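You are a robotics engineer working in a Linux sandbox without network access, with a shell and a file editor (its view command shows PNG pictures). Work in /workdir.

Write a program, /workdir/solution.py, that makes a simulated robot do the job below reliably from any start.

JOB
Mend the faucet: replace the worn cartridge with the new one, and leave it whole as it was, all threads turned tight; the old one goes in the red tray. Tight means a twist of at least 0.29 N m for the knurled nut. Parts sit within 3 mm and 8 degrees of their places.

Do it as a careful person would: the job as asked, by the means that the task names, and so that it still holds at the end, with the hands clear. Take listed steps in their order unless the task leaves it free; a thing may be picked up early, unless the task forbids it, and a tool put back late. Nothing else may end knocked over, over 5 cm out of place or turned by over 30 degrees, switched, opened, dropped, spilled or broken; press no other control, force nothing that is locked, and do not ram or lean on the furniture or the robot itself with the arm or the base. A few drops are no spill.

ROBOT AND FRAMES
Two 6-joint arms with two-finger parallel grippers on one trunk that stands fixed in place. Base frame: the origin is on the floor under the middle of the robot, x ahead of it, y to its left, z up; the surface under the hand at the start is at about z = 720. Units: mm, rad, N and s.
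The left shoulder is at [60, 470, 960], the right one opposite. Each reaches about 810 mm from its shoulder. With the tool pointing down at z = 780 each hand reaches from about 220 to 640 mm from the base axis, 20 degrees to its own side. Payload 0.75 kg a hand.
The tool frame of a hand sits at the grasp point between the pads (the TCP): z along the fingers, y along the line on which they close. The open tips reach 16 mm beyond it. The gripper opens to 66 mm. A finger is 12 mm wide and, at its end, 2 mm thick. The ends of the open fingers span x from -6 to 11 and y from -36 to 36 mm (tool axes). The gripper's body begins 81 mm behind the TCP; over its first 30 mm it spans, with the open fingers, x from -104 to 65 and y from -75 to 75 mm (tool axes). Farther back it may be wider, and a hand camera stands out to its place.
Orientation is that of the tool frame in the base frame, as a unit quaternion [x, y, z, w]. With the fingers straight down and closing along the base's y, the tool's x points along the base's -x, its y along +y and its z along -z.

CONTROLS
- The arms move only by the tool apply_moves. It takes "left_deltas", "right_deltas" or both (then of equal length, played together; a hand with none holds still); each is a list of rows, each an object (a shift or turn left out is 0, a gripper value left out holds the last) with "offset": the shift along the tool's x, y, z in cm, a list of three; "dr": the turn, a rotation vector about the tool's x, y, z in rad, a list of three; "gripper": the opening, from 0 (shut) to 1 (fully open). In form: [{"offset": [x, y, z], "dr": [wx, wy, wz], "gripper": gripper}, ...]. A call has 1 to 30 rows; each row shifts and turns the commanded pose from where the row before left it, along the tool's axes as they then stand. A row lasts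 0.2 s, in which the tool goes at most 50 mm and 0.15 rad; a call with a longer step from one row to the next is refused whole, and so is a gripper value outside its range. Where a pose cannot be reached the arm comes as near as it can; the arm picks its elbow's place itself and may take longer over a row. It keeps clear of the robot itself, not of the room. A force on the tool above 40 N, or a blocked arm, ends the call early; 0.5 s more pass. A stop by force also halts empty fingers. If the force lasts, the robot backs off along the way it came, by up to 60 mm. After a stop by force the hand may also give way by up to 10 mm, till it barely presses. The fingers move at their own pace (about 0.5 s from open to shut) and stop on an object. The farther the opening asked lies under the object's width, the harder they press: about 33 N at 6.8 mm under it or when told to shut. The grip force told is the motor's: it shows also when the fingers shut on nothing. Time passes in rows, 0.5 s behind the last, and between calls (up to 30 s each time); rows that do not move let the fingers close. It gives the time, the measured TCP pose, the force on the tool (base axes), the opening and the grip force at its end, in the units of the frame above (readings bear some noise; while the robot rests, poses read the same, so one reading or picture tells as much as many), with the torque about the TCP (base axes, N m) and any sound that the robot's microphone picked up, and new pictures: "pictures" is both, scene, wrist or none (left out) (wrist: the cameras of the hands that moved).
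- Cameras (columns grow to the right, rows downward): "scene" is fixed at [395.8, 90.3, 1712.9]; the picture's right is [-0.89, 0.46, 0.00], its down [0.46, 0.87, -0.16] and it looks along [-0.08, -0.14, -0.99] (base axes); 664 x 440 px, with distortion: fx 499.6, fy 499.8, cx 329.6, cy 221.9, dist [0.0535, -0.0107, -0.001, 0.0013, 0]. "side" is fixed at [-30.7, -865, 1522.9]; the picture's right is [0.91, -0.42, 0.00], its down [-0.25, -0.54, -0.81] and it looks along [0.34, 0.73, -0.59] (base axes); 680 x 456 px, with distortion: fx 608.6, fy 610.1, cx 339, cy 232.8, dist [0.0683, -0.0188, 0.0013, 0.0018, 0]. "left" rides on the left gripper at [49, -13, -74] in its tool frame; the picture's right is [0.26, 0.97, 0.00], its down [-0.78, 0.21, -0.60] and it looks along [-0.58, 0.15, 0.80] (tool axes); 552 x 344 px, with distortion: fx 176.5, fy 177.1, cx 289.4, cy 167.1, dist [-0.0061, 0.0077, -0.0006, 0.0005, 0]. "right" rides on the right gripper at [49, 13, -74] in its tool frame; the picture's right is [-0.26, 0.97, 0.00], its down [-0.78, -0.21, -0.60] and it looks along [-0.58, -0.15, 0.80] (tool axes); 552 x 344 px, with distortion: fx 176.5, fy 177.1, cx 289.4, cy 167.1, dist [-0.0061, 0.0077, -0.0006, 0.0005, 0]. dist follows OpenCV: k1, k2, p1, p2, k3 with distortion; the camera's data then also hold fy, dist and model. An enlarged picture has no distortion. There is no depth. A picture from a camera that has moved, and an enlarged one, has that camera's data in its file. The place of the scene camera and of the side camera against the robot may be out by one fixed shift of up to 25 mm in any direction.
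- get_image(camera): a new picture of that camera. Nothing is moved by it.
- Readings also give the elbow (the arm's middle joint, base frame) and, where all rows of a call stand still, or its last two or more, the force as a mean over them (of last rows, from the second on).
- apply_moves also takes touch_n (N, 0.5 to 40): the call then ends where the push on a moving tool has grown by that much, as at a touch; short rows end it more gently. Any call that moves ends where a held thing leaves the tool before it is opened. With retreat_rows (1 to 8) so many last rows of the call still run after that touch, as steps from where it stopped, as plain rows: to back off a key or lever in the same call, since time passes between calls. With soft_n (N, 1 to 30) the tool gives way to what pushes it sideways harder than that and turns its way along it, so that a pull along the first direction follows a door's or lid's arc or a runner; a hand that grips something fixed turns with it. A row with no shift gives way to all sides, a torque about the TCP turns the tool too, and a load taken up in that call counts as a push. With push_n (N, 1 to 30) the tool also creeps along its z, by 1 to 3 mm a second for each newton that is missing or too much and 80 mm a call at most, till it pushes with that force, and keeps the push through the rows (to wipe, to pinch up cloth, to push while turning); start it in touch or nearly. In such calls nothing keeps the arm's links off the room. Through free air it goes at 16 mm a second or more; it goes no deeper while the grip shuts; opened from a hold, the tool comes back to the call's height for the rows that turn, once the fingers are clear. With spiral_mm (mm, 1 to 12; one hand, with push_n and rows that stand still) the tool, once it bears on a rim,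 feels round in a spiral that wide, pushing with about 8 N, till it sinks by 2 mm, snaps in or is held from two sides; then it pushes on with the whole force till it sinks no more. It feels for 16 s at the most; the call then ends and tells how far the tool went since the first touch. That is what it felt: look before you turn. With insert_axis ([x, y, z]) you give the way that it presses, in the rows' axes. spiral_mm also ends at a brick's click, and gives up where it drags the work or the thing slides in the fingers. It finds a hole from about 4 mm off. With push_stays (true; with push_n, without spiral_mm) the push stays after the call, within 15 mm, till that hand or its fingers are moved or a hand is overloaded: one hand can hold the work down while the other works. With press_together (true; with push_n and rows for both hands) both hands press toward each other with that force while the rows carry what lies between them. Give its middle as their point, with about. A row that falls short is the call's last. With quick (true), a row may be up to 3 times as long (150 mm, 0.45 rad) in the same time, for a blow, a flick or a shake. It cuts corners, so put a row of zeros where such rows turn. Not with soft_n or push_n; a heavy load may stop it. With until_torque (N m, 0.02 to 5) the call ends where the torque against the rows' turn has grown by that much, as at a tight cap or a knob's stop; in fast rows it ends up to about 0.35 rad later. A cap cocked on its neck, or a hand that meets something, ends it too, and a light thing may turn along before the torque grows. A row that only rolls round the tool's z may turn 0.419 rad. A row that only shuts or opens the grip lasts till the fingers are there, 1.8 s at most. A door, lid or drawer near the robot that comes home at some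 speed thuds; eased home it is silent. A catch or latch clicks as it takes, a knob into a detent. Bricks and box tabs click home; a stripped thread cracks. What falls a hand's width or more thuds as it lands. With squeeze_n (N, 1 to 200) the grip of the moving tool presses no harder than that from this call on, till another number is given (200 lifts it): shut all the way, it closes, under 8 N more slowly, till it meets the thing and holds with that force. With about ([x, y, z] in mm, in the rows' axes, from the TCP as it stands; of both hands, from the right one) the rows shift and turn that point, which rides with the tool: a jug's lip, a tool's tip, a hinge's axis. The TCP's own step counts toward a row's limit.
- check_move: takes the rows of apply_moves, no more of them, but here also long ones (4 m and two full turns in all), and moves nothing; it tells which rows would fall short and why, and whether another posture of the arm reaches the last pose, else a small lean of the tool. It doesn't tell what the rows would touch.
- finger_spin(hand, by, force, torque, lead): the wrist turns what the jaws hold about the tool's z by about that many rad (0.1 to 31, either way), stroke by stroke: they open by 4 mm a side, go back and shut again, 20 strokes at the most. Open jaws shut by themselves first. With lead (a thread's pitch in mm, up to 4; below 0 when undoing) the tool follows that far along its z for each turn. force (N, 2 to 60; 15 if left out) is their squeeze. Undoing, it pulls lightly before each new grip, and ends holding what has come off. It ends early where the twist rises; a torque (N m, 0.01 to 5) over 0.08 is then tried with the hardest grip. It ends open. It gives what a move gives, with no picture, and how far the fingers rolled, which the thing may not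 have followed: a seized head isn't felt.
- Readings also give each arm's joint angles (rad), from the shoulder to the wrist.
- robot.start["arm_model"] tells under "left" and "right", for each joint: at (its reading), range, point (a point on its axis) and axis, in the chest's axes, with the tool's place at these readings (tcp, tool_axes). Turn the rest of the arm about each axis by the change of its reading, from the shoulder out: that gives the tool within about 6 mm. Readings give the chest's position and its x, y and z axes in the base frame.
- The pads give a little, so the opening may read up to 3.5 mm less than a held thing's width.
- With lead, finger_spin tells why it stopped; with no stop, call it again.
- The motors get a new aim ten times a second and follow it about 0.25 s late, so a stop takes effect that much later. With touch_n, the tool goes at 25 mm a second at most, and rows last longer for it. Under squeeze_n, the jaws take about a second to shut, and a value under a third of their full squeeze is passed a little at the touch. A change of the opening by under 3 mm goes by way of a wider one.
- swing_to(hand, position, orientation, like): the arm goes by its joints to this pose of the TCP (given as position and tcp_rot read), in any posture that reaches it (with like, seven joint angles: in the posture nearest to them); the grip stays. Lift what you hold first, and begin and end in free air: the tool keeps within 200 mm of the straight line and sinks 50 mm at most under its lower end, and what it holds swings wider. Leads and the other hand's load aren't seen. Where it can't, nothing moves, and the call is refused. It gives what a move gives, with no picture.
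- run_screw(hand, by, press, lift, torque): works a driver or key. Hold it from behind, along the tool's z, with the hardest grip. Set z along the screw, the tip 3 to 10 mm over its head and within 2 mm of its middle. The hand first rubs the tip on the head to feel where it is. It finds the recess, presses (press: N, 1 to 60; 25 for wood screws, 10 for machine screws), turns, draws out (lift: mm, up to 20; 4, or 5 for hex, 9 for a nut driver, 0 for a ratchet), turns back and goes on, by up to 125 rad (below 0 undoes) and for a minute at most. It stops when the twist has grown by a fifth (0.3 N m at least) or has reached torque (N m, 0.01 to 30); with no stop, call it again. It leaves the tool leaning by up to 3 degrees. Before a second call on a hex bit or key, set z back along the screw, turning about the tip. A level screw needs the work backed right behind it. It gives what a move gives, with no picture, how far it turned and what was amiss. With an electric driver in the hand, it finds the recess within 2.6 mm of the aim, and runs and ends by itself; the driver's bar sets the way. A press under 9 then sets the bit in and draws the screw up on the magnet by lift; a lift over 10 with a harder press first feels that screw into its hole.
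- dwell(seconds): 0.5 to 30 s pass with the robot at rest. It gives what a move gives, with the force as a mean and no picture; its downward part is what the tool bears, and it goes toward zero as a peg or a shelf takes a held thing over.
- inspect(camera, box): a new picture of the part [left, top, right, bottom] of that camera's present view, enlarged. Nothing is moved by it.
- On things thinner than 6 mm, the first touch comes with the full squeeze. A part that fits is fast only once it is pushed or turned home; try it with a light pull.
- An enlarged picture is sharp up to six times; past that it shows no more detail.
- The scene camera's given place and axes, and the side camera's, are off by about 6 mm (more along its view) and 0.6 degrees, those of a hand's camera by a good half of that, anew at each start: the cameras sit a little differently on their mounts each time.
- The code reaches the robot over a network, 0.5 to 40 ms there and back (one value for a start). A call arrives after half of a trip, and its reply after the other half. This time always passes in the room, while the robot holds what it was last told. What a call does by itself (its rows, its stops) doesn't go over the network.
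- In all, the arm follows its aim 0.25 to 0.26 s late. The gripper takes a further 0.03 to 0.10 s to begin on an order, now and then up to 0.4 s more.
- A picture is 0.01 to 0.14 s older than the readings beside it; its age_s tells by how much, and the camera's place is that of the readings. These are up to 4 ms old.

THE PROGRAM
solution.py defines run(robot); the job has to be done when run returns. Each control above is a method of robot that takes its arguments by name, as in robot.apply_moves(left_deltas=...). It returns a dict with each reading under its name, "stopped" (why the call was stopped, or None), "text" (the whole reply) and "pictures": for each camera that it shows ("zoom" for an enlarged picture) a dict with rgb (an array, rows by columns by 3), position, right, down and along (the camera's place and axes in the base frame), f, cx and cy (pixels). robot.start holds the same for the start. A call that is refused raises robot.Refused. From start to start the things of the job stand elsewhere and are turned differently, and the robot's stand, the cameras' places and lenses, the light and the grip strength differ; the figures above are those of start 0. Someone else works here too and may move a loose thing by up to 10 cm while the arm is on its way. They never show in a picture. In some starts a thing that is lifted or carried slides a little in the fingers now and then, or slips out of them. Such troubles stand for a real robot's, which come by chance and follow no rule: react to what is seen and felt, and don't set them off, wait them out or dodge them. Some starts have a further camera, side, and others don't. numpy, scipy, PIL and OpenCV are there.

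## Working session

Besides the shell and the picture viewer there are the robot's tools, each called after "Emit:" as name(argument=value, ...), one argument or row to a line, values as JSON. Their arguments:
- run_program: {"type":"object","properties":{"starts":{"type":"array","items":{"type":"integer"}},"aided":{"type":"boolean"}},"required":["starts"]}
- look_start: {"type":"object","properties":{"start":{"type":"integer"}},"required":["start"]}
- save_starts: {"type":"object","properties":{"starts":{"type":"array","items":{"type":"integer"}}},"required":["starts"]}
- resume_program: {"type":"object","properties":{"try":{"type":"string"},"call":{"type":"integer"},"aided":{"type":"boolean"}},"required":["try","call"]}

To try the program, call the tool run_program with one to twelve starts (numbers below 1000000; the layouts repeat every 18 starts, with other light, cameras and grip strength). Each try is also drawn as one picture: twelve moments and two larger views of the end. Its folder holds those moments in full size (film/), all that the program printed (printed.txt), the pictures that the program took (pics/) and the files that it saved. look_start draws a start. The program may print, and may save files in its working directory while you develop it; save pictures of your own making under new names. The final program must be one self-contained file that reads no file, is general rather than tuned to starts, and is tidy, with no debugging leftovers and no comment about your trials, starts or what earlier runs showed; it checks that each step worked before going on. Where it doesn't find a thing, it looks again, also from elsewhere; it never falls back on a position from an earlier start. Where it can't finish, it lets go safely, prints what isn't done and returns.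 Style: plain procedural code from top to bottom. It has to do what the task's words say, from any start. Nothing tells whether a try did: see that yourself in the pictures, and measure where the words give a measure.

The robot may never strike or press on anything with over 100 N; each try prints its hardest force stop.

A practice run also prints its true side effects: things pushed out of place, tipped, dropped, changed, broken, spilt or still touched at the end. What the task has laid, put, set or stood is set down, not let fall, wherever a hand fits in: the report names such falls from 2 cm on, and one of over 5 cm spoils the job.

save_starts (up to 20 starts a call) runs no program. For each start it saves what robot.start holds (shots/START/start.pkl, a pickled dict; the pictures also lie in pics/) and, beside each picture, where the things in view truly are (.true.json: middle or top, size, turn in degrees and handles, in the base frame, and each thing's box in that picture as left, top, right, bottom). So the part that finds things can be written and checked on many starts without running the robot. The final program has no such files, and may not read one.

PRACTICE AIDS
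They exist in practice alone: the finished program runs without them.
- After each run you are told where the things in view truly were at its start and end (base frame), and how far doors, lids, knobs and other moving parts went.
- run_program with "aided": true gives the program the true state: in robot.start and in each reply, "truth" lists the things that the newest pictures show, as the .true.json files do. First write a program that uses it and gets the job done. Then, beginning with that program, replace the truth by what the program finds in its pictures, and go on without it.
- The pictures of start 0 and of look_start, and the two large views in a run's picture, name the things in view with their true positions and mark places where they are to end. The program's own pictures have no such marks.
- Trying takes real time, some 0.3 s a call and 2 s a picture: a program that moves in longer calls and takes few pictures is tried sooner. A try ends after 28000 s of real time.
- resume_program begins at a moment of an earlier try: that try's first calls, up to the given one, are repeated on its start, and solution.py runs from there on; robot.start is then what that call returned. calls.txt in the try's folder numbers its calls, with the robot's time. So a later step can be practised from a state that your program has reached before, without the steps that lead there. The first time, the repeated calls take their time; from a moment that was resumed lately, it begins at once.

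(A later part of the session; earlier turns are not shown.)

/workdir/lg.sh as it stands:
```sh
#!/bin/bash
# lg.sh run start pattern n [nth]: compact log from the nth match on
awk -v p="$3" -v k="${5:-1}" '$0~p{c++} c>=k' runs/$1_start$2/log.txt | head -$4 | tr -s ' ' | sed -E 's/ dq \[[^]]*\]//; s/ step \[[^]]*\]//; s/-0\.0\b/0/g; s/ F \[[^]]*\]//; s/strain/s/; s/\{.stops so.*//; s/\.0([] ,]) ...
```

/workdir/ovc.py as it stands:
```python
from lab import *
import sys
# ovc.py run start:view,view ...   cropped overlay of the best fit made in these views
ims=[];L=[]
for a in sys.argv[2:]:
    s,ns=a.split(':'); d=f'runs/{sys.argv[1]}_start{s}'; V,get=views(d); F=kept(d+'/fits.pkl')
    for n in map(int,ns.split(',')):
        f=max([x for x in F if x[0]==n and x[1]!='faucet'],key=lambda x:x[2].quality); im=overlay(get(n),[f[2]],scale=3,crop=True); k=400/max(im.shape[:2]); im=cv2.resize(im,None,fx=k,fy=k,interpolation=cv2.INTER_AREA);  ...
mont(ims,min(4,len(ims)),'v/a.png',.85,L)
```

View /workdir/v/a.png

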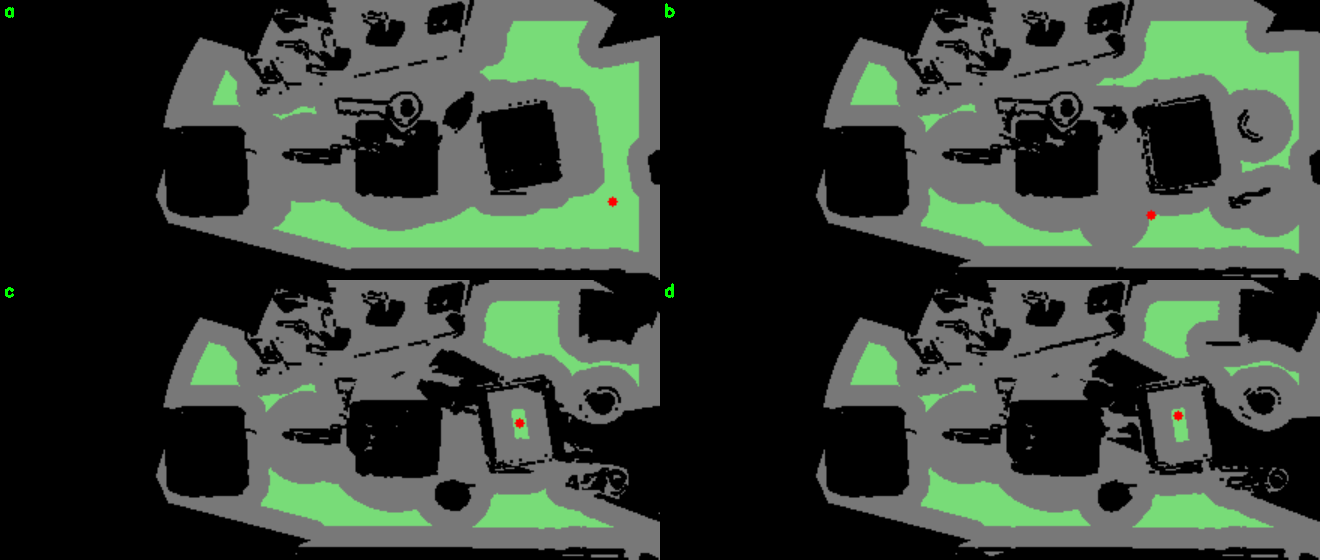

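```bash
cd /workdir && grep -h -A0 'see .* nut .* 180 \[' runs/031_start68/log.txt | tr -s ' ' | head -8 | cut -c1-110; grep -E 'see .* dome q 0\.[56].* 0 \[7[23]' runs/031_start*/log.txt runs/028*/log.txt | tr -s ' ' | awk '{split($9,a,"]"); if ($9<740) print}' | cut -c1-150 | head; grep 'see .* dome .* 180 \[' runs/031_start*/log.txt | tr -s ' ' | cut -c1-150 | head -8
```

```text
 see 58 nut q 0.12 [390.0 -147.8 716.8 -0.0 -0.0 -5.7] TRUE [382.0, -227.0, 734.0] 70.0 180 [720.0, 748.0]
 see 58 nut q 0.18 [387.5 -146.3 749.6 5.3 -3.7 1.0] TRUE [382.0, -227.0, 734.0] 70.0 180 [720.0, 748.0]
--
 see 59 nut q 0.67 [383.0 -226.5 719.4 -0.0 0.0 -0.2] TRUE [382.0, -227.0, 734.0] 70.0 180 [720.0, 748.0]
 see 59 nut q 0.72 [383.1 -226.5 748.0 2.5 -4.6 0.3] TRUE [382.0, -227.0, 734.0] 70.0 180 [720.0, 748.0]
--
 see 60 nut q 0.74 [382.7 -225.8 720.3 0.5 0.1 0.7] TRUE [382.0, -227.0, 734.0] 70.0 180 [720.0, 748.0]
 see 60 nut q 0.79 [382.0 -226.1 751.8 0.9 0.2 -0.2] TRUE [382.0, -227.0, 734.0] 70.0 180 [720.0, 748.0]
runs/031_start63/log.txt: see 191 dome q 0.6 [376.2 -436.3 720.2 -0.1 -0.1 -0.2] TRUE [383.0, -432.0, 739.0] -136.0 0 [720.0, 759.0]
runs/031_start68/log.txt: see 168 dome q 0.69 [285.9 -313.9 722.9 0.1 0.1 6.5] TRUE [285.0, -315.0, 739.0] -105.0 0 [720.0, 759.0]
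runs/031_start71/log.txt: see 180 dome q 0.6 [469.1 -534.5 718.5 -0.0 -0.1 3.0] TRUE [462.0, -536.0, 739.0] -142.0 0 [720.0, 759.0]
runs/031_start71/log.txt: see 181 dome q 0.56 [469.2 -534.4 718.3 -0.2 0.1 1.8] TRUE [462.0, -536.0, 739.0] -142.0 0 [720.0, 759.0]
runs/031_start88/log.txt: see 169 dome q 0.65 [301.5 108.6 721.4 0.1 -0.3 -6.2] TRUE [300.0, 115.0, 739.0] -96.0 0 [720.0, 759.0]
runs/031_start71/log.txt: see 190 dome q 0.57 [285.7 11.4 885.5 -0.8 1.3 -63.8] TRUE [274.0, 14.0, 900.0] -108.0 180 [881.0, 920.0]
runs/031_start71/log.txt: see 190 dome q 0.57 [285.7 11.4 885.5 -0.8 1.3 -63.8] TRUE [274.0, 14.0, 900.0] -108.0 180 [881.0, 920.0]
runs/031_start71/log.txt: see 192 dome q 0.65 [288.0 9.7 725.0 0.0 0.0 -65.2] TRUE [277.0, 12.0, 739.0] -107.0 180 [720.0, 759.0]
runs/031_start71/log.txt: see 193 dome q 0.64 [288.6 9.4 718.7 -0.0 0.0 -1.4] TRUE [277.0, 12.0, 739.0] -107.0 180 [720.0, 759.0]
runs/031_start71/log.txt: see 193 dome q 0.82 [286.5 12.1 762.9 -0.1 0.4 -1.8] TRUE [277.0, 12.0, 739.0] -107.0 180 [720.0, 759.0]
runs/031_start71/log.txt: see 194 dome q 0.63 [286.8 12.1 726.3 -0.1 0.0 -0.4] TRUE [277.0, 12.0, 739.0] -107.0 180 [720.0, 759.0]
runs/031_start71/log.txt: see 194 dome q 0.86 [286.7 12.3 765.9 -0.2 0.1 -0.0] TRUE [277.0, 12.0, 739.0] -107.0 180 [720.0, 759.0]
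runs/031_start71/log.txt: see 195 dome q 0.81 [287.4 10.7 760.8 -0.3 -0.1 -3.3] TRUE [277.0, 12.0, 739.0] -107.0 180 [720.0, 759.0]
```

```bash
cd /workdir && sed -i 's/f=max(\[x for x in F if x\[0\]==n and x\[1\]!=.faucet.\],key=lambda x:x\[2\].quality)/f=[x for x in F if x[0]==int(n) and x[1]!="faucet"]; f=f[round(n%1*10)-1] if n%1 else max(f,key=lambda x:x[2].quality); n=int(n)/; s/map(int,ns/map(float,ns/' ovc.py; python3 ovc.py 031 68:60.1,60.2 71:181.1,181.2,194.1,194.2 63:191.1 88:169.1; ./lg.sh 031 71 "see 181 dome" 200 | grep 'see.*dome\|==\|MISH' | cut -c1-120 | head -16
```

```text
 see 181 dome q 0.56 [469.2 -534.4 718.3 -0.2 0.1 1.8] TRUE [462, -536, 739] -142 0 [720, 759]
 see 181 dome q 0.66 [469.1 -534.4 758 0.1 0.2 1.6] TRUE [462, -536, 739] -142 0 [720, 759]
 see 181 dome q 0.66 [469.1 -534.4 757.9 0.1 0.3 3.2] TRUE [462, -536, 739] -142 0 [720, 759]
== pick_up right dome 1276.8 [2.5 0 -4.6 0 0 75]
 see 182 dome q 0.63 [471.1 -531.5 752.5 -3.1 -4.9 1.9] TRUE [462, -536, 739] -142 0 [720, 759]
 see 183 dome q 0.64 [469.9 -533.2 753.4 -1.3 -3.3 6.6] TRUE [462, -536, 739] -142 0 [720, 759]
 see 184 dome q 0.67 [472.2 -532.7 931.1 -1.5 -3.1 80] TRUE [463, -536, 914] -142 0 [895, 934]
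 see 184 dome q 0.67 [472.2 -532.7 931.1 -1.5 -3.1 80] TRUE [463, -536, 914] -142 0 [895, 934]
== pass_over right 1316.9
 see 185 dome q 0.64 [339.7 -19.5 1011.7 0 57.3 -90] TRUE [331, -4, 1013] 14 87 [983, 1043]
 see 185 dome q 0.64 [339.7 -19.5 1011.7 0 57.3 -90] TRUE [331, -4, 1013] 14 87 [983, 1043]
 see 186 dome q 0.71 [341.5 -19 1021.6 1.3 57.1 -88.2] TRUE [329, -4, 1015] 13 87 [985, 1044]
 see 187 dome q 0.68 [341.8 -19.5 1020.7 1.5 57.1 -88.2] TRUE [329, -4, 1015] 13 87 [985, 1045]
 see 188 dome q 0.58 [337.9 2.7 980.1 -3 4.9 -59.2] TRUE [326, 4, 993] -103 173 [970, 1017]
 see 188 dome q 0.58 [337.9 2.7 980.1 -3 4.9 -59.2] TRUE [326, 4, 993] -103 173 [970, 1017]
 see 190 dome q 0.57 [285.7 11.4 885.5 -0.8 1.3 -63.8] TRUE [274, 14, 900] -108 180 [881, 920]
```

View /workdir/v/a.png

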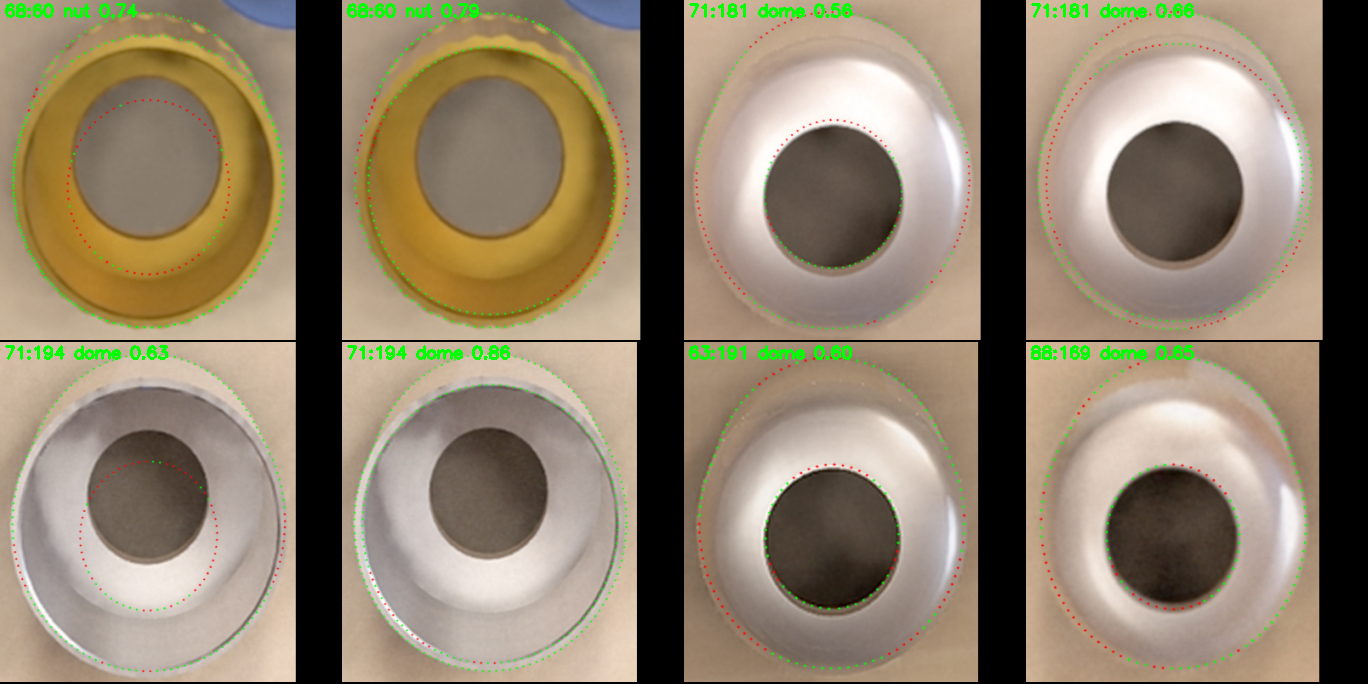

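```bash
cd /workdir && wc -l src/*.py && cat build.py ed.py && cat src/00_head.py src/10_arm.py src/15_moves.py
```

```text
   92 src/00_head.py
  270 src/10_arm.py
   38 src/15_moves.py
   99 src/20_shapes.py
  208 src/30_vision.py
   57 src/40_survey.py
  104 src/45_calibrate.py
  216 src/50_seeing.py
  279 src/55_handling.py
  242 src/60_job.py
   24 src/dbg.py
 1629 total
import glob,sys,re
fs=sorted(glob.glob('/workdir/src/[0-9]*.py'))
def source(debug=True):
    t=[open(f).read() for f in fs]
    if debug: t.insert(1,open('/workdir/src/dbg.py').read())
    t=''.join(t)
    if not debug: t=''.join(l for l in t.splitlines(True) if '#DBG' not in l)
    return t
if __name__=='__main__':
    t=source('final' not in sys.argv)
    for a in sys.argv[1:]:
        if a.endswith('.py'): t+=open(a).read()
    open('/workdir/solution.py','w').write(t.rstrip('\n')+'\n'); compile(t,'s','exec')
import re,glob
def files(): return sorted(glob.glob('/workdir/src/*.py'))
def sub(a,b,n=1):
    hit=[f for f in files() if a in open(f).read()]; c=sum(open(f).read().count(a) for f in hit); assert c==n,(a,c)
    for f in hit: t=open(f).read(); open(f,'w').write(t.replace(a,b))
def put(text,after=None):
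    """replace top-level functions by name; new ones go behind the one before"""
    for body in re.split(r'(?m)^(?=def )',text.strip('\n'))[1:]:
        name=re.match(r'def (\w+)',body)[1]; body=body.rstrip('\n')+'\n\n\n'
        pat=lambda n:re.compile(r'(?ms)^def %s\(.*?(?=^\S|\Z)'%n)
        hit=[f for f in files() if pat(name).search(open(f).read())]
        if hit: t=open(hit[0]).read(); open(hit[0],'w').write(pat(name).sub(lambda m:body,t,1))
        else:
            f=[f for f in files() if pat(after).search(open(f).read())][0]; t=open(f).read(); open(f,'w').write(pat(after).sub(lambda m:m[0].rstrip('\n')+'\n\n\n'+body,t,1))
        after=name
def drop(*names):
    for n in names:
        p=re.compile(r'(?ms)^def %s\(.*?(?=^\S|\Z)'%n); f=[f for f in files() if p.search(open(f).read())][0]; t=open(f).read(); open(f,'w').write(p.sub('',t,1))
"""Replace the cartridge of a faucet, guided by the hand cameras.

Lengths are in mm and angles in rad. A pose is a 4 x 4 matrix.
"""
from types import SimpleNamespace

import cv2
import numpy as np
from scipy import ndimage
from scipy.optimize import least_squares
from scipy.spatial import ConvexHull
from scipy.spatial.transform import Rotation

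TABLE = 720.0
PLATFORM_EDGE = np.array([190.0, 0.0, 833.0])
UP = np.array([0.0, 0.0, 1.0])
DEG = np.pi / 180

bot = SimpleNamespace()


class Mishap(Exception):
    """A step did not work."""


class Lost(Mishap):
    """A thing was not found anywhere."""


# ---------------------------------------------------------------- geometry

def turn(vector):
    return Rotation.from_rotvec(vector).as_matrix()


def turn_vector(matrix):
    return Rotation.from_matrix(matrix).as_rotvec()


def frame(place=(0, 0, 0), axes=np.eye(3)):
    pose = np.eye(4)
    pose[:3, :3] = axes
    pose[:3, 3] = place
    return pose


def upright(place, yaw=0.0):
    return frame(place, turn(UP * yaw))


def downward(place, yaw=0.0):
    """A tool pose with the fingers down and the camera facing along yaw."""
    return frame(place, turn(UP * yaw) @ np.diag([-1.0, 1.0, -1.0]))


def raised(pose, height):
    return frame(UP * height) @ pose


def inverse(pose):
    return frame(-pose[:3, :3].T @ pose[:3, 3], pose[:3, :3].T)


def carry(pose, points):
    return np.asarray(points, float) @ pose[:3, :3].T + pose[:3, 3]


def difference(pose, other):
    """The shift and the turn, in base axes, that lead from other to pose."""
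    return np.r_[pose[:3, 3] - other[:3, 3], turn_vector(pose[:3, :3] @ other[:3, :3].T)]


def yaw_of(pose):
    return np.arctan2(-pose[0, 1], pose[1, 1])


def tilt_of(pose):
    return np.arccos(np.clip(pose[2, 2], -1, 1))


def wrap(angle):
    return (angle + np.pi) % (2 * np.pi) - np.pi


def length(vectors):
    return np.linalg.norm(vectors, axis=-1)


def unit(vectors):
    return vectors / (length(vectors)[..., None] + 1e-12)


# -------------------------------------------------------------------- arms
# The joints are soft and have friction. A joint's lag is its reading minus its aim; it
# only follows the aim once the lag has reached one end of its play.

JOINTS = [0, 1, 3, 4, 5, 6]
SHOULDER_STIFFNESS = 110e3
LEAST_ELBOW = 0.37
CRUISE = TABLE + 202
MEETING = np.array([340.0, 0.0, 1010.0])
LOOKOUTS = [(350, 320, 1070), (520, 300, 1060), (440, 120, 1060), (270, 110, 1060)]


def make_arm(name):
    model = bot.reply['arm_model'][name]
    chest = np.array(bot.reply['chest position'], float)
    tool = frame(chest + model['tcp'], Rotation.from_matrix(np.array(model['tool_axes']).T).as_matrix())
    points = np.array(model['point'], float)[JOINTS] + chest
    axes = unit(np.array(model['axis'], float)[JOINTS])
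    points[5], axes[5] = tool[:3, 3], tool[:3, 2] * np.sign(axes[5] @ tool[:3, 2])
    return SimpleNamespace(
        name=name, side=1 if name == 'left' else -1, points=points, axes=axes, tool=tool,
        zero=np.array(model['at'])[JOINTS], roll_limit=model['range'][6][1], shoulder=points[1],
        span=length(points[2] - points[1]) + length(points[4] - points[2]),
        wrist=carry(inverse(tool), points[4]), offsets=np.zeros(6), fix=np.eye(4), part=None)


def chain(arm, joints, tip=np.eye(4)):
    """The pose of a frame on the tool at these joint angles by the maker's model, and its Jacobian."""
    pose, axes, points = np.eye(4), [], []
    for axis, point, step in zip(arm.axes, arm.points, turn(arm.axes * (joints - arm.zero)[:, None])):
        axes.append(pose[:3, :3] @ axis)
        points.append(carry(pose, point))
        pose = pose @ frame(point - step @ point, step)
    pose = pose @ arm.tool @ tip
    return pose, np.c_[np.cross(axes, pose[:3, 3] - np.array(points)), axes].T


def heading(arm, place):
    return np.arctan2(place[1] - arm.shoulder[1], place[0] - arm.shoulder[0])


def solve(arm, pose, joints=None):
    """The model's joint angles for a tool pose, with the elbow up."""
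    if joints is None:
        out = heading(arm, carry(pose, arm.wrist))
        joints = np.array([-arm.side * out, 0.6, 1.3, 0.0, 1.2, -arm.side * wrap(out - yaw_of(pose))])
    for _ in range(60):
        now, jacobian = chain(arm, joints)
        step = np.linalg.lstsq(jacobian, difference(pose, now), rcond=None)[0]
        joints = joints + step / max(1.0, np.abs(step).max() / 0.25)
        if np.abs(step).max() < 1e-5:
            break
    return joints


def tool_pose(arm, joints=None):
    """Where the fingers truly are at these joint readings."""
    return chain(arm, (arm.joints if joints is None else joints) + arm.offsets)[0] @ arm.fix


def joints_for(arm, pose, near=None):
    return solve(arm, pose @ inverse(arm.fix), None if near is None else near + arm.offsets) - arm.offsets


def slack(arm, pose):
    """How far the arm is from being stretched at this pose."""
    return arm.span - length(carry(pose @ inverse(arm.fix), arm.wrist) - arm.shoulder)


def eased(arm, pose, least=28.0):
    """The pose, leant outward about the point to steer by as far as it takes to leave the arm some slack."""
    pivot = (pose @ foot(arm))[:3, 3]
    lean = frame(pivot, turn(unit(np.cross(pivot - arm.shoulder, UP)) * 0.25 * DEG)) @ frame(-pivot)
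    for _ in range(200):
        if slack(arm, pose) >= least:
            return pose
        pose = lean @ pose
    raise Mishap(f'the {arm.name} arm does not reach that far')


def play(arm):
    """The lags at which the joints follow their aims forward and back."""
    return np.array([-2, 1, -2, -3, -4, -3]) / 1000, np.array([2, 7 + 0.07 * arm.out, 16, 3, 4, 3]) / 1000


def lag_for(arm, lag, step, least):
    """The lag at which the joints that are to make this step have overcome their friction."""
    forward, back = play(arm)
    return np.where(step > least, np.minimum(lag, forward), np.where(step < -least, np.maximum(lag, back), lag))


def sag(arm):
    """How far the tool hangs below its aim, as an angle at the shoulder: now, on a free way down and on one up."""
    lag = arm.joints - arm.aim
    return lag[1] + lag[2] / 2, 0.002 + 4.5e-5 * max(0.0, arm.out - 400), 0.012 + 8e-5 * arm.out


def strain(arm):
    """How hard the tool pulls upward at the least; below zero, how hard it presses down."""
    now, down, up = sag(arm)
    return (now - np.clip(now, down - 0.009, up + 0.008)) * SHOULDER_STIFFNESS / arm.out


def take_readings(reply):
    """Note the joint angles, made finer by the tool's position."""
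    bot.reply = reply
    for arm in bot.arms:
        joints, place = np.array(reply[arm.name + '_joint angles'])[JOINTS], np.array(reply[arm.name + '_position'])
        pose, jacobian = chain(arm, joints)
        rates = jacobian[:3]
        arm.joints = joints + rates.T @ np.linalg.solve(rates @ rates.T + 150 ** 2 * np.eye(3), place - pose[:3, 3])
        arm.out = length((place - arm.shoulder)[:2])
        arm.width = reply[arm.name + '_width']


def send(arm, aims, opening=None, **options):
    """Lead the arm's aim through a list of joint angles; tell why it stopped, if it did."""
    path = [arm.aim]
    for aim in aims:
        aim = aim + max(0.0, LEAST_ELBOW - aim[2]) * np.array([0, -0.5, 1, 0, -0.5, 0])
        rolling = np.abs(aim - path[-1])[:5].max() < 1e-3
        step = difference(chain(arm, aim)[0], chain(arm, path[-1])[0])
        count = int(max(length(step[:3]) / 45, length(step[3:]) / (0.3 if rolling else 0.135))) + 1
        path += list(np.linspace(path[-1], aim, count + 1)[1:])
    for first in range(0, len(path) - 1, 30):
        poses = [chain(arm, aim)[0] for aim in path[first:first + 31]]
        steps = [inverse(before) @ after for before, after in zip(poses, poses[1:])]
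        rows = [{'offset': (step[:3, 3] / 10).round(6).tolist(), 'dr': turn_vector(step[:3, :3]).round(7).tolist()}
                for step in steps]
        if opening is not None:
            rows[0]['gripper'] = float(np.clip(opening / 66, 0, 1))
        before = (arm.joints, arm.aim)  #DBG
        take_readings(bot.robot.apply_moves(**{arm.name + '_deltas': rows}, **options))
        arm.aim, stopped = path[first + len(rows)], bot.reply['stopped']
        trace(arm, rows, opening, options, before)  #DBG
        if stopped:
            set_aim(arm, arm.joints - np.mean(play(arm), axis=0))
        if arm.part and (arm.width < arm.part.width / 2 or 'left the tool' in (stopped or '')):
            part, arm.part = arm.part, None
            part.pose = tool_pose(arm) @ arm.held
            raise Mishap(f'the {part.name} slipped out of the fingers')
        if stopped:
            return stopped
    return None


def set_aim(arm, aim):
    """The aim cannot be read, and rows only change it; this sets it outright."""
    pose, arm.aim = chain(arm, aim)[0], aim
    try:
        take_readings(bot.robot.swing_to(
            hand=arm.name, position=pose[:3, 3].tolist(), like=np.insert(aim, 2, 0.0).tolist(),
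            orientation=Rotation.from_matrix(pose[:3, :3]).as_quat().tolist()))
        note('      set_aim', bot.reply['t'], ((arm.joints - arm.aim) * 1e3).round().astype(int), bot.reply['stopped'] or '', bot.reply.get('heard') or '')  #DBG
    except bot.robot.Refused as refusal:
        print(f'The {arm.name} arm keeps its aim: {refusal}')


def set_fingers(arm, opening):
    send(arm, [arm.aim], opening)


def relax(arm):
    """Stop pressing and pulling."""
    send(arm, [arm.joints - np.mean(play(arm), axis=0)])


def roll(arm, angle, step=0.25, **options):
    """Turn the last joint, clockwise as seen from above."""
    end = arm.aim - np.eye(6)[5] * arm.side * angle
    return send(arm, np.linspace(arm.aim, end, int(abs(angle) / step) + 2)[1:], **options)


def travel(arm, pose, pace=32.0, opening=None):
    """Move the tool along a straight line through free air."""
    pose = eased(arm, pose, 10)
    for pace in (pace, pace / 2, pace / 4):
        start, origin = arm.joints, tool_pose(arm)
        change = joints_for(arm, pose) - start
        way = pose[:3, 3] - origin[:3, 3]
        angle = abs(change[0] - change[5]) + abs(change[3]) + abs(change[[1, 2, 4]].sum())
        count = int(max(length(way) / pace, angle / 0.11, abs(change[2]) / 0.1)) + 3
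        least = min(slack(arm, origin), slack(arm, pose)) - 0.5
        shares = np.cumsum(np.r_[0.5, np.ones(count - 3), 0.6, 0.3, 0.1])
        joints, lag, aims = start, arm.joints - arm.aim, []
        for share in shares / shares[-1]:
            guess = start + share * change
            between = frame(origin[:3, 3] + share * way, tool_pose(arm, guess)[:3, :3])
            step = joints_for(arm, eased(arm, between, least), guess) - joints
            joints, lag = joints + step, lag_for(arm, lag, step, 0.0005)
            aims += [joints - lag] if aims else [start - lag, joints - lag]
        if not send(arm, aims, opening):
            note('      travel', difference(pose, tool_pose(arm)) * [1, 1, 1, 57, 57, 57])  #DBG
            return
    raise Mishap(f'the {arm.name} arm is blocked')


def foot(arm):
    """The point to steer by, in the tool frame: the foot of the held part, or else the grasp point."""
    return frame(arm.held[:3, 3]) if arm.part else np.eye(4)


def error_to(arm, pose):
    """The shift and turn to a pose, which leans as far as the reach asks for it at the present height."""
    now = tool_pose(arm) @ foot(arm)
    rise = (pose @ foot(arm) - now)[2, 3]
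    return difference(raised(eased(arm, raised(pose, -rise), 4), rise) @ foot(arm), now)


def nudge(arm, pose, rise):
    """One small step that changes the height by rise and steers the rest toward the pose."""
    error = error_to(arm, pose)
    jacobian = chain(arm, arm.joints + arm.offsets, arm.fix @ foot(arm))[1]
    ways = np.eye(6)[:, [0, 1, 4, 5]]
    ways[2, 1] = 0.5
    step = ways @ np.linalg.solve(jacobian[[0, 1, 2, 5]] @ ways, [0.7 * error[0], 0.7 * error[1], rise, 0.7 * error[5]])
    tilt = (error - jacobian @ step)[3:5]
    righting = np.linalg.solve(jacobian, np.r_[0, 0, 0, 0.5 * unit(tilt) * max(0, length(tilt) - 0.008), 0])
    step += righting / max(1.0, np.abs(righting).max() / 0.02)
    step /= max(1.0, np.abs(step).max() / 0.04)
    forward, back = play(arm)
    spare = np.array([0.008, 1.0, 0.2, 0.012, 0.02, 0.03])
    start = arm.joints - np.clip(arm.joints - arm.aim, forward - spare, back + spare)
    now, down, up = sag(arm)
    idle = up - now if rise > 0 else now - down
    if idle > 0.013:
        start[1] -= np.sign(rise) * (idle - 0.003)
    note('      nudge', error * [1, 1, 1, 57, 57, 57], 'rise', rise, 'step', (step * 1e3).round(1), 'strain', strain(arm))  #DBG
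    bot.step = step  #DBG
    aims = np.linspace(start, start + step, int(abs(rise) / 2) + 2)
    send(arm, aims if np.abs(start - arm.aim).max() > 0.01 else aims[1:])


def settle(arm, pose, across=1.0, height=50.0, tries=6):
    """Nudge the tool to the pose in free air."""
    for _ in range(tries):
        error = error_to(arm, pose)
        if length(error[:2]) < across and abs(error[2]) < height and length(error[3:]) < 0.018 + across / 150:
            break
        nudge(arm, pose, np.clip(0.5 * error[2], -2.5, 2.5) * (abs(error[2]) > height))
    note('      settled', error_to(arm, pose) * [1, 1, 1, 57, 57, 57], _)  #DBG


def creep(arm, pose, force, pace=3.0):
    """Go up or down to the pose in short steps; return what is left of the way when this force resists.

    A force above zero is a pull, on a way up; one below zero is a push, on a way down."""
    way, left = np.sign(force), np.inf
    for _ in range(70):
        before, left = left, way * error_to(arm, pose)[2]
        if left < 1.0 or strain(arm) / force > 1:
            break
        now, down, up = sag(arm)
        if before - left < 0.2 * pace and not down - 0.004 < now < up + 0.004:
            send(arm, [arm.aim - np.eye(6)[1] * way * pace / arm.out])
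        else:
            nudge(arm, pose, way * min(pace, 0.7 * left + 0.7))
    note('      crept', error_to(arm, pose) * [1, 1, 1, 57, 57, 57], 'strain', strain(arm))  #DBG
    return left


def wiggle(arm, radius, twist):
    """Circle and twist the wrist's aim, so that a lightly pressed part finds its way."""
    rates = chain(arm, arm.joints + arm.offsets)[1][[0, 1, 5], 3:]
    rows = np.arange(1, 31)
    swell = np.interp(rows, [0, 3, 25, 30], [0, 0.6, 1, 0])
    shifts = swell * np.array([radius * np.cos(0.65 * rows), radius * np.sin(0.65 * rows), twist * np.sin(0.4 * rows)])
    send(arm, arm.aim + np.c_[np.zeros((30, 3)), np.linalg.solve(rates, shifts).T])


def rise(arm):
    pose = tool_pose(arm)
    if pose[2, 3] < CRUISE - 8:
        travel(arm, eased(arm, raised(pose, CRUISE - pose[2, 3])), 20)


def lookout(arm, index):
    x, y, z = LOOKOUTS[index]
    return downward((x, y * arm.side, z))


def rest(arm):
    """Take an arm up and out of the other one's way."""
    if length(difference(lookout(arm, 0), tool_pose(arm))[:3]) > 70:
        rise(arm)
        travel(arm, lookout(arm, 0))


def go(arm, pose, opening=None):
    """Go to a pose, or to the place above it at cruising height, clear of the faucet and the other arm."""
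    rest(other_arm(arm))
    rise(arm)
    travel(arm, eased(arm, raised(pose, max(0.0, CRUISE - pose[2, 3]))), opening=opening)
    set_aim(arm, arm.aim)


def nearest_arm(place):
    return min(bot.arms, key=lambda arm: length(arm.shoulder - place))


def other_arm(arm):
    return bot.arms[arm is bot.arms[0]]


def worker():
    return nearest_arm(bot.faucet.pose[:3, 3])
```

```bash
cd /workdir && cat src/20_shapes.py src/30_vision.py
```

```text
# ------------------------------------------------------------------- shapes
# A shape is a list of convex pieces. A piece's look tells how its colour differs
# from what lies outside its outline; a piece with no look only hides things.

ANY, DARK, BLUE, RED = range(4)
CONTRASTS = np.array([[0, 0, 0], [-1, -1, -1], [-1, 0, 1], [1, -1, 0]], np.float32)
ROUND = range(0, 360, 15)
SQUARE = range(0, 360, 90)


def piece(corners, look=ANY):
    corners = np.array(corners, float)
    faces = None
    if np.linalg.matrix_rank(corners - corners[0], 1e-3) == 3:
        faces = np.unique(ConvexHull(corners).equations.round(4), axis=0)
    return SimpleNamespace(corners=corners, faces=faces, look=look)


def round_piece(profile, look=ANY, middle=(0, 0)):
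    """A body of revolution from (radius, height) pairs; one pair makes a disc."""
    angles = np.arange(48) * np.pi / 24
    return piece([(middle[0] + radius * np.cos(angle), middle[1] + radius * np.sin(angle), height)
                  for radius, height in profile for angle in angles], look)


def block(xs, ys, zs, look=ANY):
    return piece([(x, y, z) for x in xs for y in ys for z in zs], look)


def fingers(width, margin=0.0, reach=62.0):
    """Both fingers in the tool frame, from their tips back as far as reach."""
    shape = [piece([(3.0 + sign * (4.9 + margin + 0.195 * back), side * (width / 2 + out), 16.7 - back)
                    for back in (-margin, reach) for sign in (-1, 1)
                    for out in (-margin / 2, 1.7 + margin + 0.436 * back)], DARK) for side in (-1, 1)]
    return shape + [block((-20, 9 + margin + 0.2 * reach), (-90, 90), (15.7 - reach, 17.7 - reach), None)]


def placed(shape, pose):
    return [piece(carry(pose, part.corners), part.look) for part in shape]


def tube(radius, bottom, top, bore, mouth):
    return [round_piece([(radius, bottom), (radius, top)]), round_piece([(radius, top)]), round_piece([(bore, top)]),
            round_piece([(mouth, bottom)])]


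def faucet_shape():
    """Plate, flange, body, washer, spout and collar. The spout points along y, the notch against x."""
    return [block((-65, 65), (-75, 75), (4.4, 12.4), DARK), round_piece([(28, 17.1)]),
            round_piece([(24, 13), (24, 85)], None), round_piece([(24.85, 85.2), (24.85, 86)], DARK),
            piece([(x, y, z + rise) for x in (-14, 14) for y, z in ((20, 55), (190, 85)) for rise in (-16, 16)], None),
            round_piece([(20, 86), (20, 100.4)], None), round_piece([(20, 100.4)]), round_piece([(18.35, 100.4)])]


def cartridge_shape():
    """Body, neck, square stem and lug."""
    return [round_piece([(17.5, 0), (17.5, 35.2)]), round_piece([(17.5, 23.7)]), round_piece([(17.5, 35.2)]),
            round_piece([(12, 35.2), (12, 50.9)], None), round_piece([(12, 50.9)]),
            block((-4.3, 4.3), (-4.3, 4.3), (50, 76)), block((-4.3, 4.3), (-4.3, 4.3), [76]),
            block((-20, -16), (-2.6, 2.6), (25.7, 35.2))]


def dome_shape():
    return [round_piece([(24.5, 0), (24.5, 34.6), (23.8, 36), (20, 38), (12.1, 39.7)]), round_piece([(12.1, 39.7)]),
            round_piece([(23, 0)])]


def handle_shape():
    """Hub, lever, the two coloured dots, and the hub's underside with its socket."""
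    dot = round_piece([(1, 28.8)]).corners * [3.77, 6.13, 1]
    return [round_piece([(21.3, 0), (21.3, 21.9), (20.25, 24.9), (19.3, 26.4)]),
            piece([(side * half, y, z + rise) for side in (-1, 1) for rise in (-0.8, 0.8)
                   for half, y, z in ((8.5, 17, 22.3), (8.05, 83.4, 34.7))]),
            piece(dot + [3.86, -3.5, 0], RED), piece(dot + [-3.86, -3.5, 0], BLUE),
            round_piece([(20.6, 0)]), block((-4.7, 4.7), (-4.7, 4.7), [0])]


def make_part(name, shape, width, grip, top, seat, rim, clarity, facings=ROUND, droop=0.0):
    """grip, top: heights of the grasp point and of the gripped face's end above the part's foot.
    seat, rim: heights of its foot on the faucet when home and when it first meets its counterpart.
    clarity: the quality of a fit that tells it from the parts beneath it.
    facings: the yaws, in degrees, at which the fingers can hold it, the best first."""
    return SimpleNamespace(name=name, shape=shape, width=width, grip=grip, top=top, rim=rim, clarity=clarity,
                           facings=facings, seat=frame(UP * seat, turn([-droop, 0, 0])), pose=None,
                           middle=UP * shape[0].corners[:, 2].max() / 2)


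def make_things():
    bot.faucet = SimpleNamespace(name='faucet', shape=faucet_shape(), pose=None)
    bot.handle = make_part('handle', handle_shape(), 42.5, 22, 22, 126, 142, 0.53, (90, -90), 3 * DEG)
    bot.dome = make_part('dome', dome_shape(), 48.5, 29, 35, 86, 118, 0.7)
    bot.nut = make_part('nut', tube(22.5, 0.5, 27.8, 13.45, 20.3), 44.5, 23, 28, 89.8, 100.4, 0.66)
    bot.ring = make_part('ring', tube(17.43, 0, 12.07, 12.94, 12.94), 34, 19, 12, 102, 117, 0.77)
    bot.worn = make_part('worn cartridge', cartridge_shape(), 8.3, 73, 76, 66, 100.4, 0.53, SQUARE)
    bot.new = make_part('new cartridge', cartridge_shape(), 8.3, 73, 76, 66, 100.4, 0.53, SQUARE)
    bot.stack = [bot.worn, bot.ring, bot.nut, bot.dome, bot.handle]
    bot.parts = bot.stack + [bot.new]


# ------------------------------------------------ fitting shapes to pictures

WIDE_BOX = (6, 0, 546, 280)
WORK_BOX = (110, 0, 470, 224)
FINGER_BOX = (130, 40, 450, 240)


def look(arm, box=WORK_BOX):
    """A new picture with the best known poses of the camera and of the fingers that block its sight."""
    reply = bot.robot.inspect(camera=arm.name, box=[int(side) for side in box])
    picture = reply['pictures']['zoom']
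    arm.joints = solve(arm, camera_pose(picture) @ inverse(arm.given_mount), arm.joints)
    tool = tool_pose(arm)
    view = SimpleNamespace(
        image=np.asarray(picture['rgb'], np.float32), focal=picture['f'], arm=arm, joints=arm.joints,
        centre=np.array([picture['cx'], picture['cy']]), tool=tool, pose=tool @ arm.mount,
        screens=[(fingers(arm.width, 1.2), tool)], maps=None)
    trace_view(view, reply)  #DBG
    return view


def box_round(arm, place, radius):
    """The part of the hand camera's picture that holds a ball."""
    lens = bot.robot.start['pictures'][arm.name]
    size = np.array(lens['rgb'].shape[1::-1])
    seen = carry(inverse(tool_pose(arm) @ arm.mount), place)
    middle = np.array([lens['cx'], lens['cy']]) + lens['f'] * seen[:2] / seen[2]
    half = size / size[1] * np.clip(lens['f'] * radius * length(seen) / seen[2] ** 2, 35, 150)
    middle = np.clip(middle, half, size - half)
    return np.r_[middle - half, middle + half]


def camera_pose(picture):
    axes = np.array([picture['right'], picture['down'], picture['along']]).T
    return frame(picture['position'], Rotation.from_matrix(axes).as_matrix())


def project(view, points):
    seen = carry(inverse(view.pose), points)
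    return view.centre + view.focal * seen[..., :2] / np.maximum(seen[..., 2:], 1.0)


def within(view, pixels, border=3):
    size = np.array(view.image.shape[1::-1])
    return ((pixels >= border) & (pixels <= size - 1 - border)).all(-1)


def sample(image, pixels):
    pixels = pixels.astype(np.float32)
    return cv2.remap(image, pixels[..., 0], pixels[..., 1], cv2.INTER_LINEAR, borderMode=cv2.BORDER_REPLICATE)


def hidden(points, eye, screens):
    """Which points have a solid piece of these posed shapes between them and the eye."""
    result = np.zeros(len(points), bool)
    for shape, pose in screens:
        start = carry(inverse(pose), points)
        ray = carry(inverse(pose), eye) - start
        for faces in [part.faces for part in shape if part.faces is not None]:
            rate = ray @ faces[:, :3].T + 1e-9
            crossing = -(start @ faces[:, :3].T + faces[:, 3] + 0.25) / rate
            enters = np.where(rate < 0, crossing, 0).max(1)
            leaves = np.where(rate > 0, crossing, 1).min(1)
            result |= enters < leaves
    return result


def uncovered(view, screens):
    """A mask of the pixels that the fingers and these posed shapes leave free."""
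    clear = np.ones(view.image.shape[:2], np.float32)
    for shape, pose in [(fingers(view.arm.width, 2.0, 78.0)[:2], view.tool)] + screens:
        for part in shape:
            corners = project(view, carry(pose, part.corners)).clip(-2000, 2500).astype(np.int32)
            cv2.fillConvexPoly(clear, cv2.convexHull(corners), 0)
    return cv2.erode(clear, np.ones((13, 13)))


def outline(view, shape, pose, screens=(), spacing=4.0):
    """Visible points on the pieces' outlines, with their outward normals in the picture."""
    points, normals, owners = [np.zeros((0, 3))], [np.zeros((0, 2))], []
    for index, part in enumerate(shape):
        if part.look is None:
            continue
        pixels = project(view, carry(pose, part.corners)).clip(-2000, 2500)
        loop = cv2.convexHull(pixels.astype(np.float32), returnPoints=False)[:, 0]
        loop = np.r_[loop, loop[0]]
        sides = np.diff(pixels[loop], axis=0)
        run = np.r_[0, np.cumsum(length(sides))]
        marks = np.arange(spacing / 2, run[-1], spacing)
        side = np.searchsorted(run, marks) - 1
        share = ((marks - run[side]) / length(sides)[side])[:, None]
        points.append(part.corners[loop[side]] * (1 - share) + part.corners[loop[side + 1]] * share)
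        normals.append(unit(sides[side])[:, ::-1] * [1, -1])
        owners += [index] * len(marks)
    points, normals, owners = np.concatenate(points), np.concatenate(normals), np.array(owners, int)
    placed = carry(pose, points)
    seen = within(view, project(view, placed))
    seen[seen] = ~hidden(placed[seen], view.pose[:3, 3], [(shape, pose), *view.screens, *screens])
    looks = np.array([part.look or 0 for part in shape])[owners[seen]]
    return SimpleNamespace(points=points[seen], normals=normals[seen], looks=looks, owners=owners[seen])


def edge_strength(slope, brightness):
    """From 0 to 1: how clear an edge this change of colour per pixel is."""
    grey = slope.mean(-1)
    size = np.sqrt(grey ** 2 + 1.5 * ((slope - grey[..., None]) ** 2).sum(-1)) / np.sqrt(brightness + 25)
    return size ** 2 / (size ** 2 + 0.3 ** 2)


def edge_maps(view):
    """Blurred edge strength by look, direction, row and column, at half size."""
    if view.maps is None:
        small = cv2.pyrDown(view.image)
        brightness = cv2.blur(small.mean(-1), (5, 5))
        across, down = [cv2.Sobel(small, -1, *order, scale=0.1) for order in ((1, 0), (0, 1))]
        view.maps = np.zeros((len(CONTRASTS), 16) + brightness.shape, np.float32)
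        for index in range(8):
            slope = across * np.float32(np.cos(index * np.pi / 8)) + down * np.float32(np.sin(index * np.pi / 8))
            aligned = (slope ** 2).sum(-1) / ((across ** 2 + down ** 2).sum(-1) + 1e-3)
            strength = edge_strength(slope, brightness) * aligned ** 3
            for look, contrast in enumerate(CONTRASTS):
                for half, sign in enumerate((1, -1)):
                    fitting = strength * (sign * (slope @ contrast) <= 0)
                    view.maps[look, index + 8 * half] = cv2.GaussianBlur(fitting, (0, 0), 0.9)
    return view.maps


def scan(view, shape, pose, shifts, screens=()):
    """How well the shape's outline meets edges at each of these shifts from the pose."""
    edge = outline(view, shape, pose, screens, 5.0)
    pick = slice(None, None, len(edge.points) // 160 + 1)
    pixels = project(view, carry(pose, edge.points[pick]) + shifts[:, None])
    inside = within(view, pixels)
    cells = np.rint(pixels * inside[..., None] / 2).astype(int)
    directions = np.rint(np.arctan2(*edge.normals[pick].T[::-1]) * 8 / np.pi).astype(int) % 16
    found = edge_maps(view)[edge.looks[pick], directions, cells[..., 1], cells[..., 0]]
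    return (found * inside).sum(1) / (inside.shape[1] + 10)


def find_edges(view, edge, pose, reach):
    """The edge pixels within reach of the outline, along its normals, and their strengths."""
    pixels = project(view, carry(pose, edge.points))
    steps = np.arange(-reach - 3, reach + 3.1, 0.5)
    lines = pixels[:, None] + steps[:, None] * edge.normals[:, None]
    along = edge.normals[:, None, ::-1] * [1, -1]
    colours = sum(sample(view.image, lines + along * shift) for shift in (-1.3, 0, 1.3)) / 3
    slope = 2 * ndimage.gaussian_filter1d(colours, 1.6, axis=1, order=1)
    strength = edge_strength(slope, colours.mean((1, 2))[:, None])
    before, here, after = strength[:, :-2], strength[:, 1:-1], strength[:, 2:]
    fitting = (slope[:, 1:-1] * CONTRASTS[edge.looks][:, None]).sum(-1) <= 0
    peaks = here * ((here >= before) & (here > after) & fitting & (np.abs(steps[1:-1]) <= reach))
    best = np.arange(len(pixels)), (peaks * np.exp(-0.7 * (steps[1:-1] / reach) ** 2)).argmax(1)
    bend = np.minimum(before[best] - 2 * here[best] + after[best], -1e-9)
    offset = steps[1:-1][best[1]] + 0.25 * np.clip((before[best] - after[best]) / bend, -1, 1)
    return pixels + offset[:, None] * edge.normals, peaks[best]


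def refine(view, shape, pose, prior, doubt, screens=(), reaches=(7, 5, 3, 2)):
    """Fit a pose to the edges. doubt: how far it may shift and turn from prior, in prior's axes."""
    axes = np.kron(np.eye(2), prior[:3, :3].T) / np.asarray(doubt)[:, None]
    for reach in reaches:
        edge = outline(view, shape, pose, screens)
        if len(edge.points) < 12:
            return SimpleNamespace(pose=pose, quality=0.0, evidence=-np.inf)
        targets, strength = find_edges(view, edge, pose, reach)
        for _ in range(4):
            placed = carry(pose, edge.points)
            seen = carry(inverse(view.pose), placed)
            miss = ((targets - project(view, placed)) * edge.normals).sum(1)
            plane = np.c_[edge.normals, -(edge.normals * seen[:, :2]).sum(1) / seen[:, 2]]
            plane = view.focal / seen[:, 2:] * plane @ view.pose[:3, :3].T
            rates = np.c_[plane, np.cross(placed - pose[:3, 3], plane)]
            weight = strength / (1 + (miss / (0.25 * reach)) ** 2)
            certainty = rates.T * weight @ rates
            step = np.linalg.solve(certainty + axes.T @ axes,
                                   rates.T * weight @ miss + axes.T @ axes @ difference(prior, pose))
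            pose = frame(pose[:3, 3] + step[:3], turn(step[3:]) @ pose[:3, :3])
    hits = np.minimum(1, 2 * strength) * np.exp(-0.5 * miss ** 2)
    return SimpleNamespace(pose=pose, quality=hits.sum() / (len(hits) + 5), evidence=(hits - 0.4).sum(),
                           targets=targets, strength=strength, miss=miss, edge=edge, hits=hits,  #DBG
                           certainty=certainty)


def grid(spans, step):
    """Shifts that fill a box of these half sizes."""
    lines = [np.arange(-(span // step), span // step + 1) * step for span in spans]
    return np.stack(np.meshgrid(*lines), -1).reshape(-1, len(spans))


def best(results):
    return max(results, key=lambda result: result.evidence)


def fit(view, shape, guesses, spans, doubt, screens=(), tries=3):
    """Search around the guessed poses, refine the likeliest places and return the best fit."""
    step = max(0.8, 3.0 * length(guesses[0][:3, 3] - view.pose[:3, 3]) / view.focal)
    shifts = grid(spans, step)
    scores = np.array([scan(view, shape, guess, shifts, screens) for guess in guesses])
    results = []
    for _ in range(tries):
        index, cell = np.unravel_index(scores.argmax(), scores.shape)
        if scores[index, cell] < 0:
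            break
        scores[index, length(shifts - shifts[cell]) < 3.1 * step] = -1
        results.append(refine(view, shape, frame(shifts[cell]) @ guesses[index], guesses[index], doubt, screens))
    return best(results)
```

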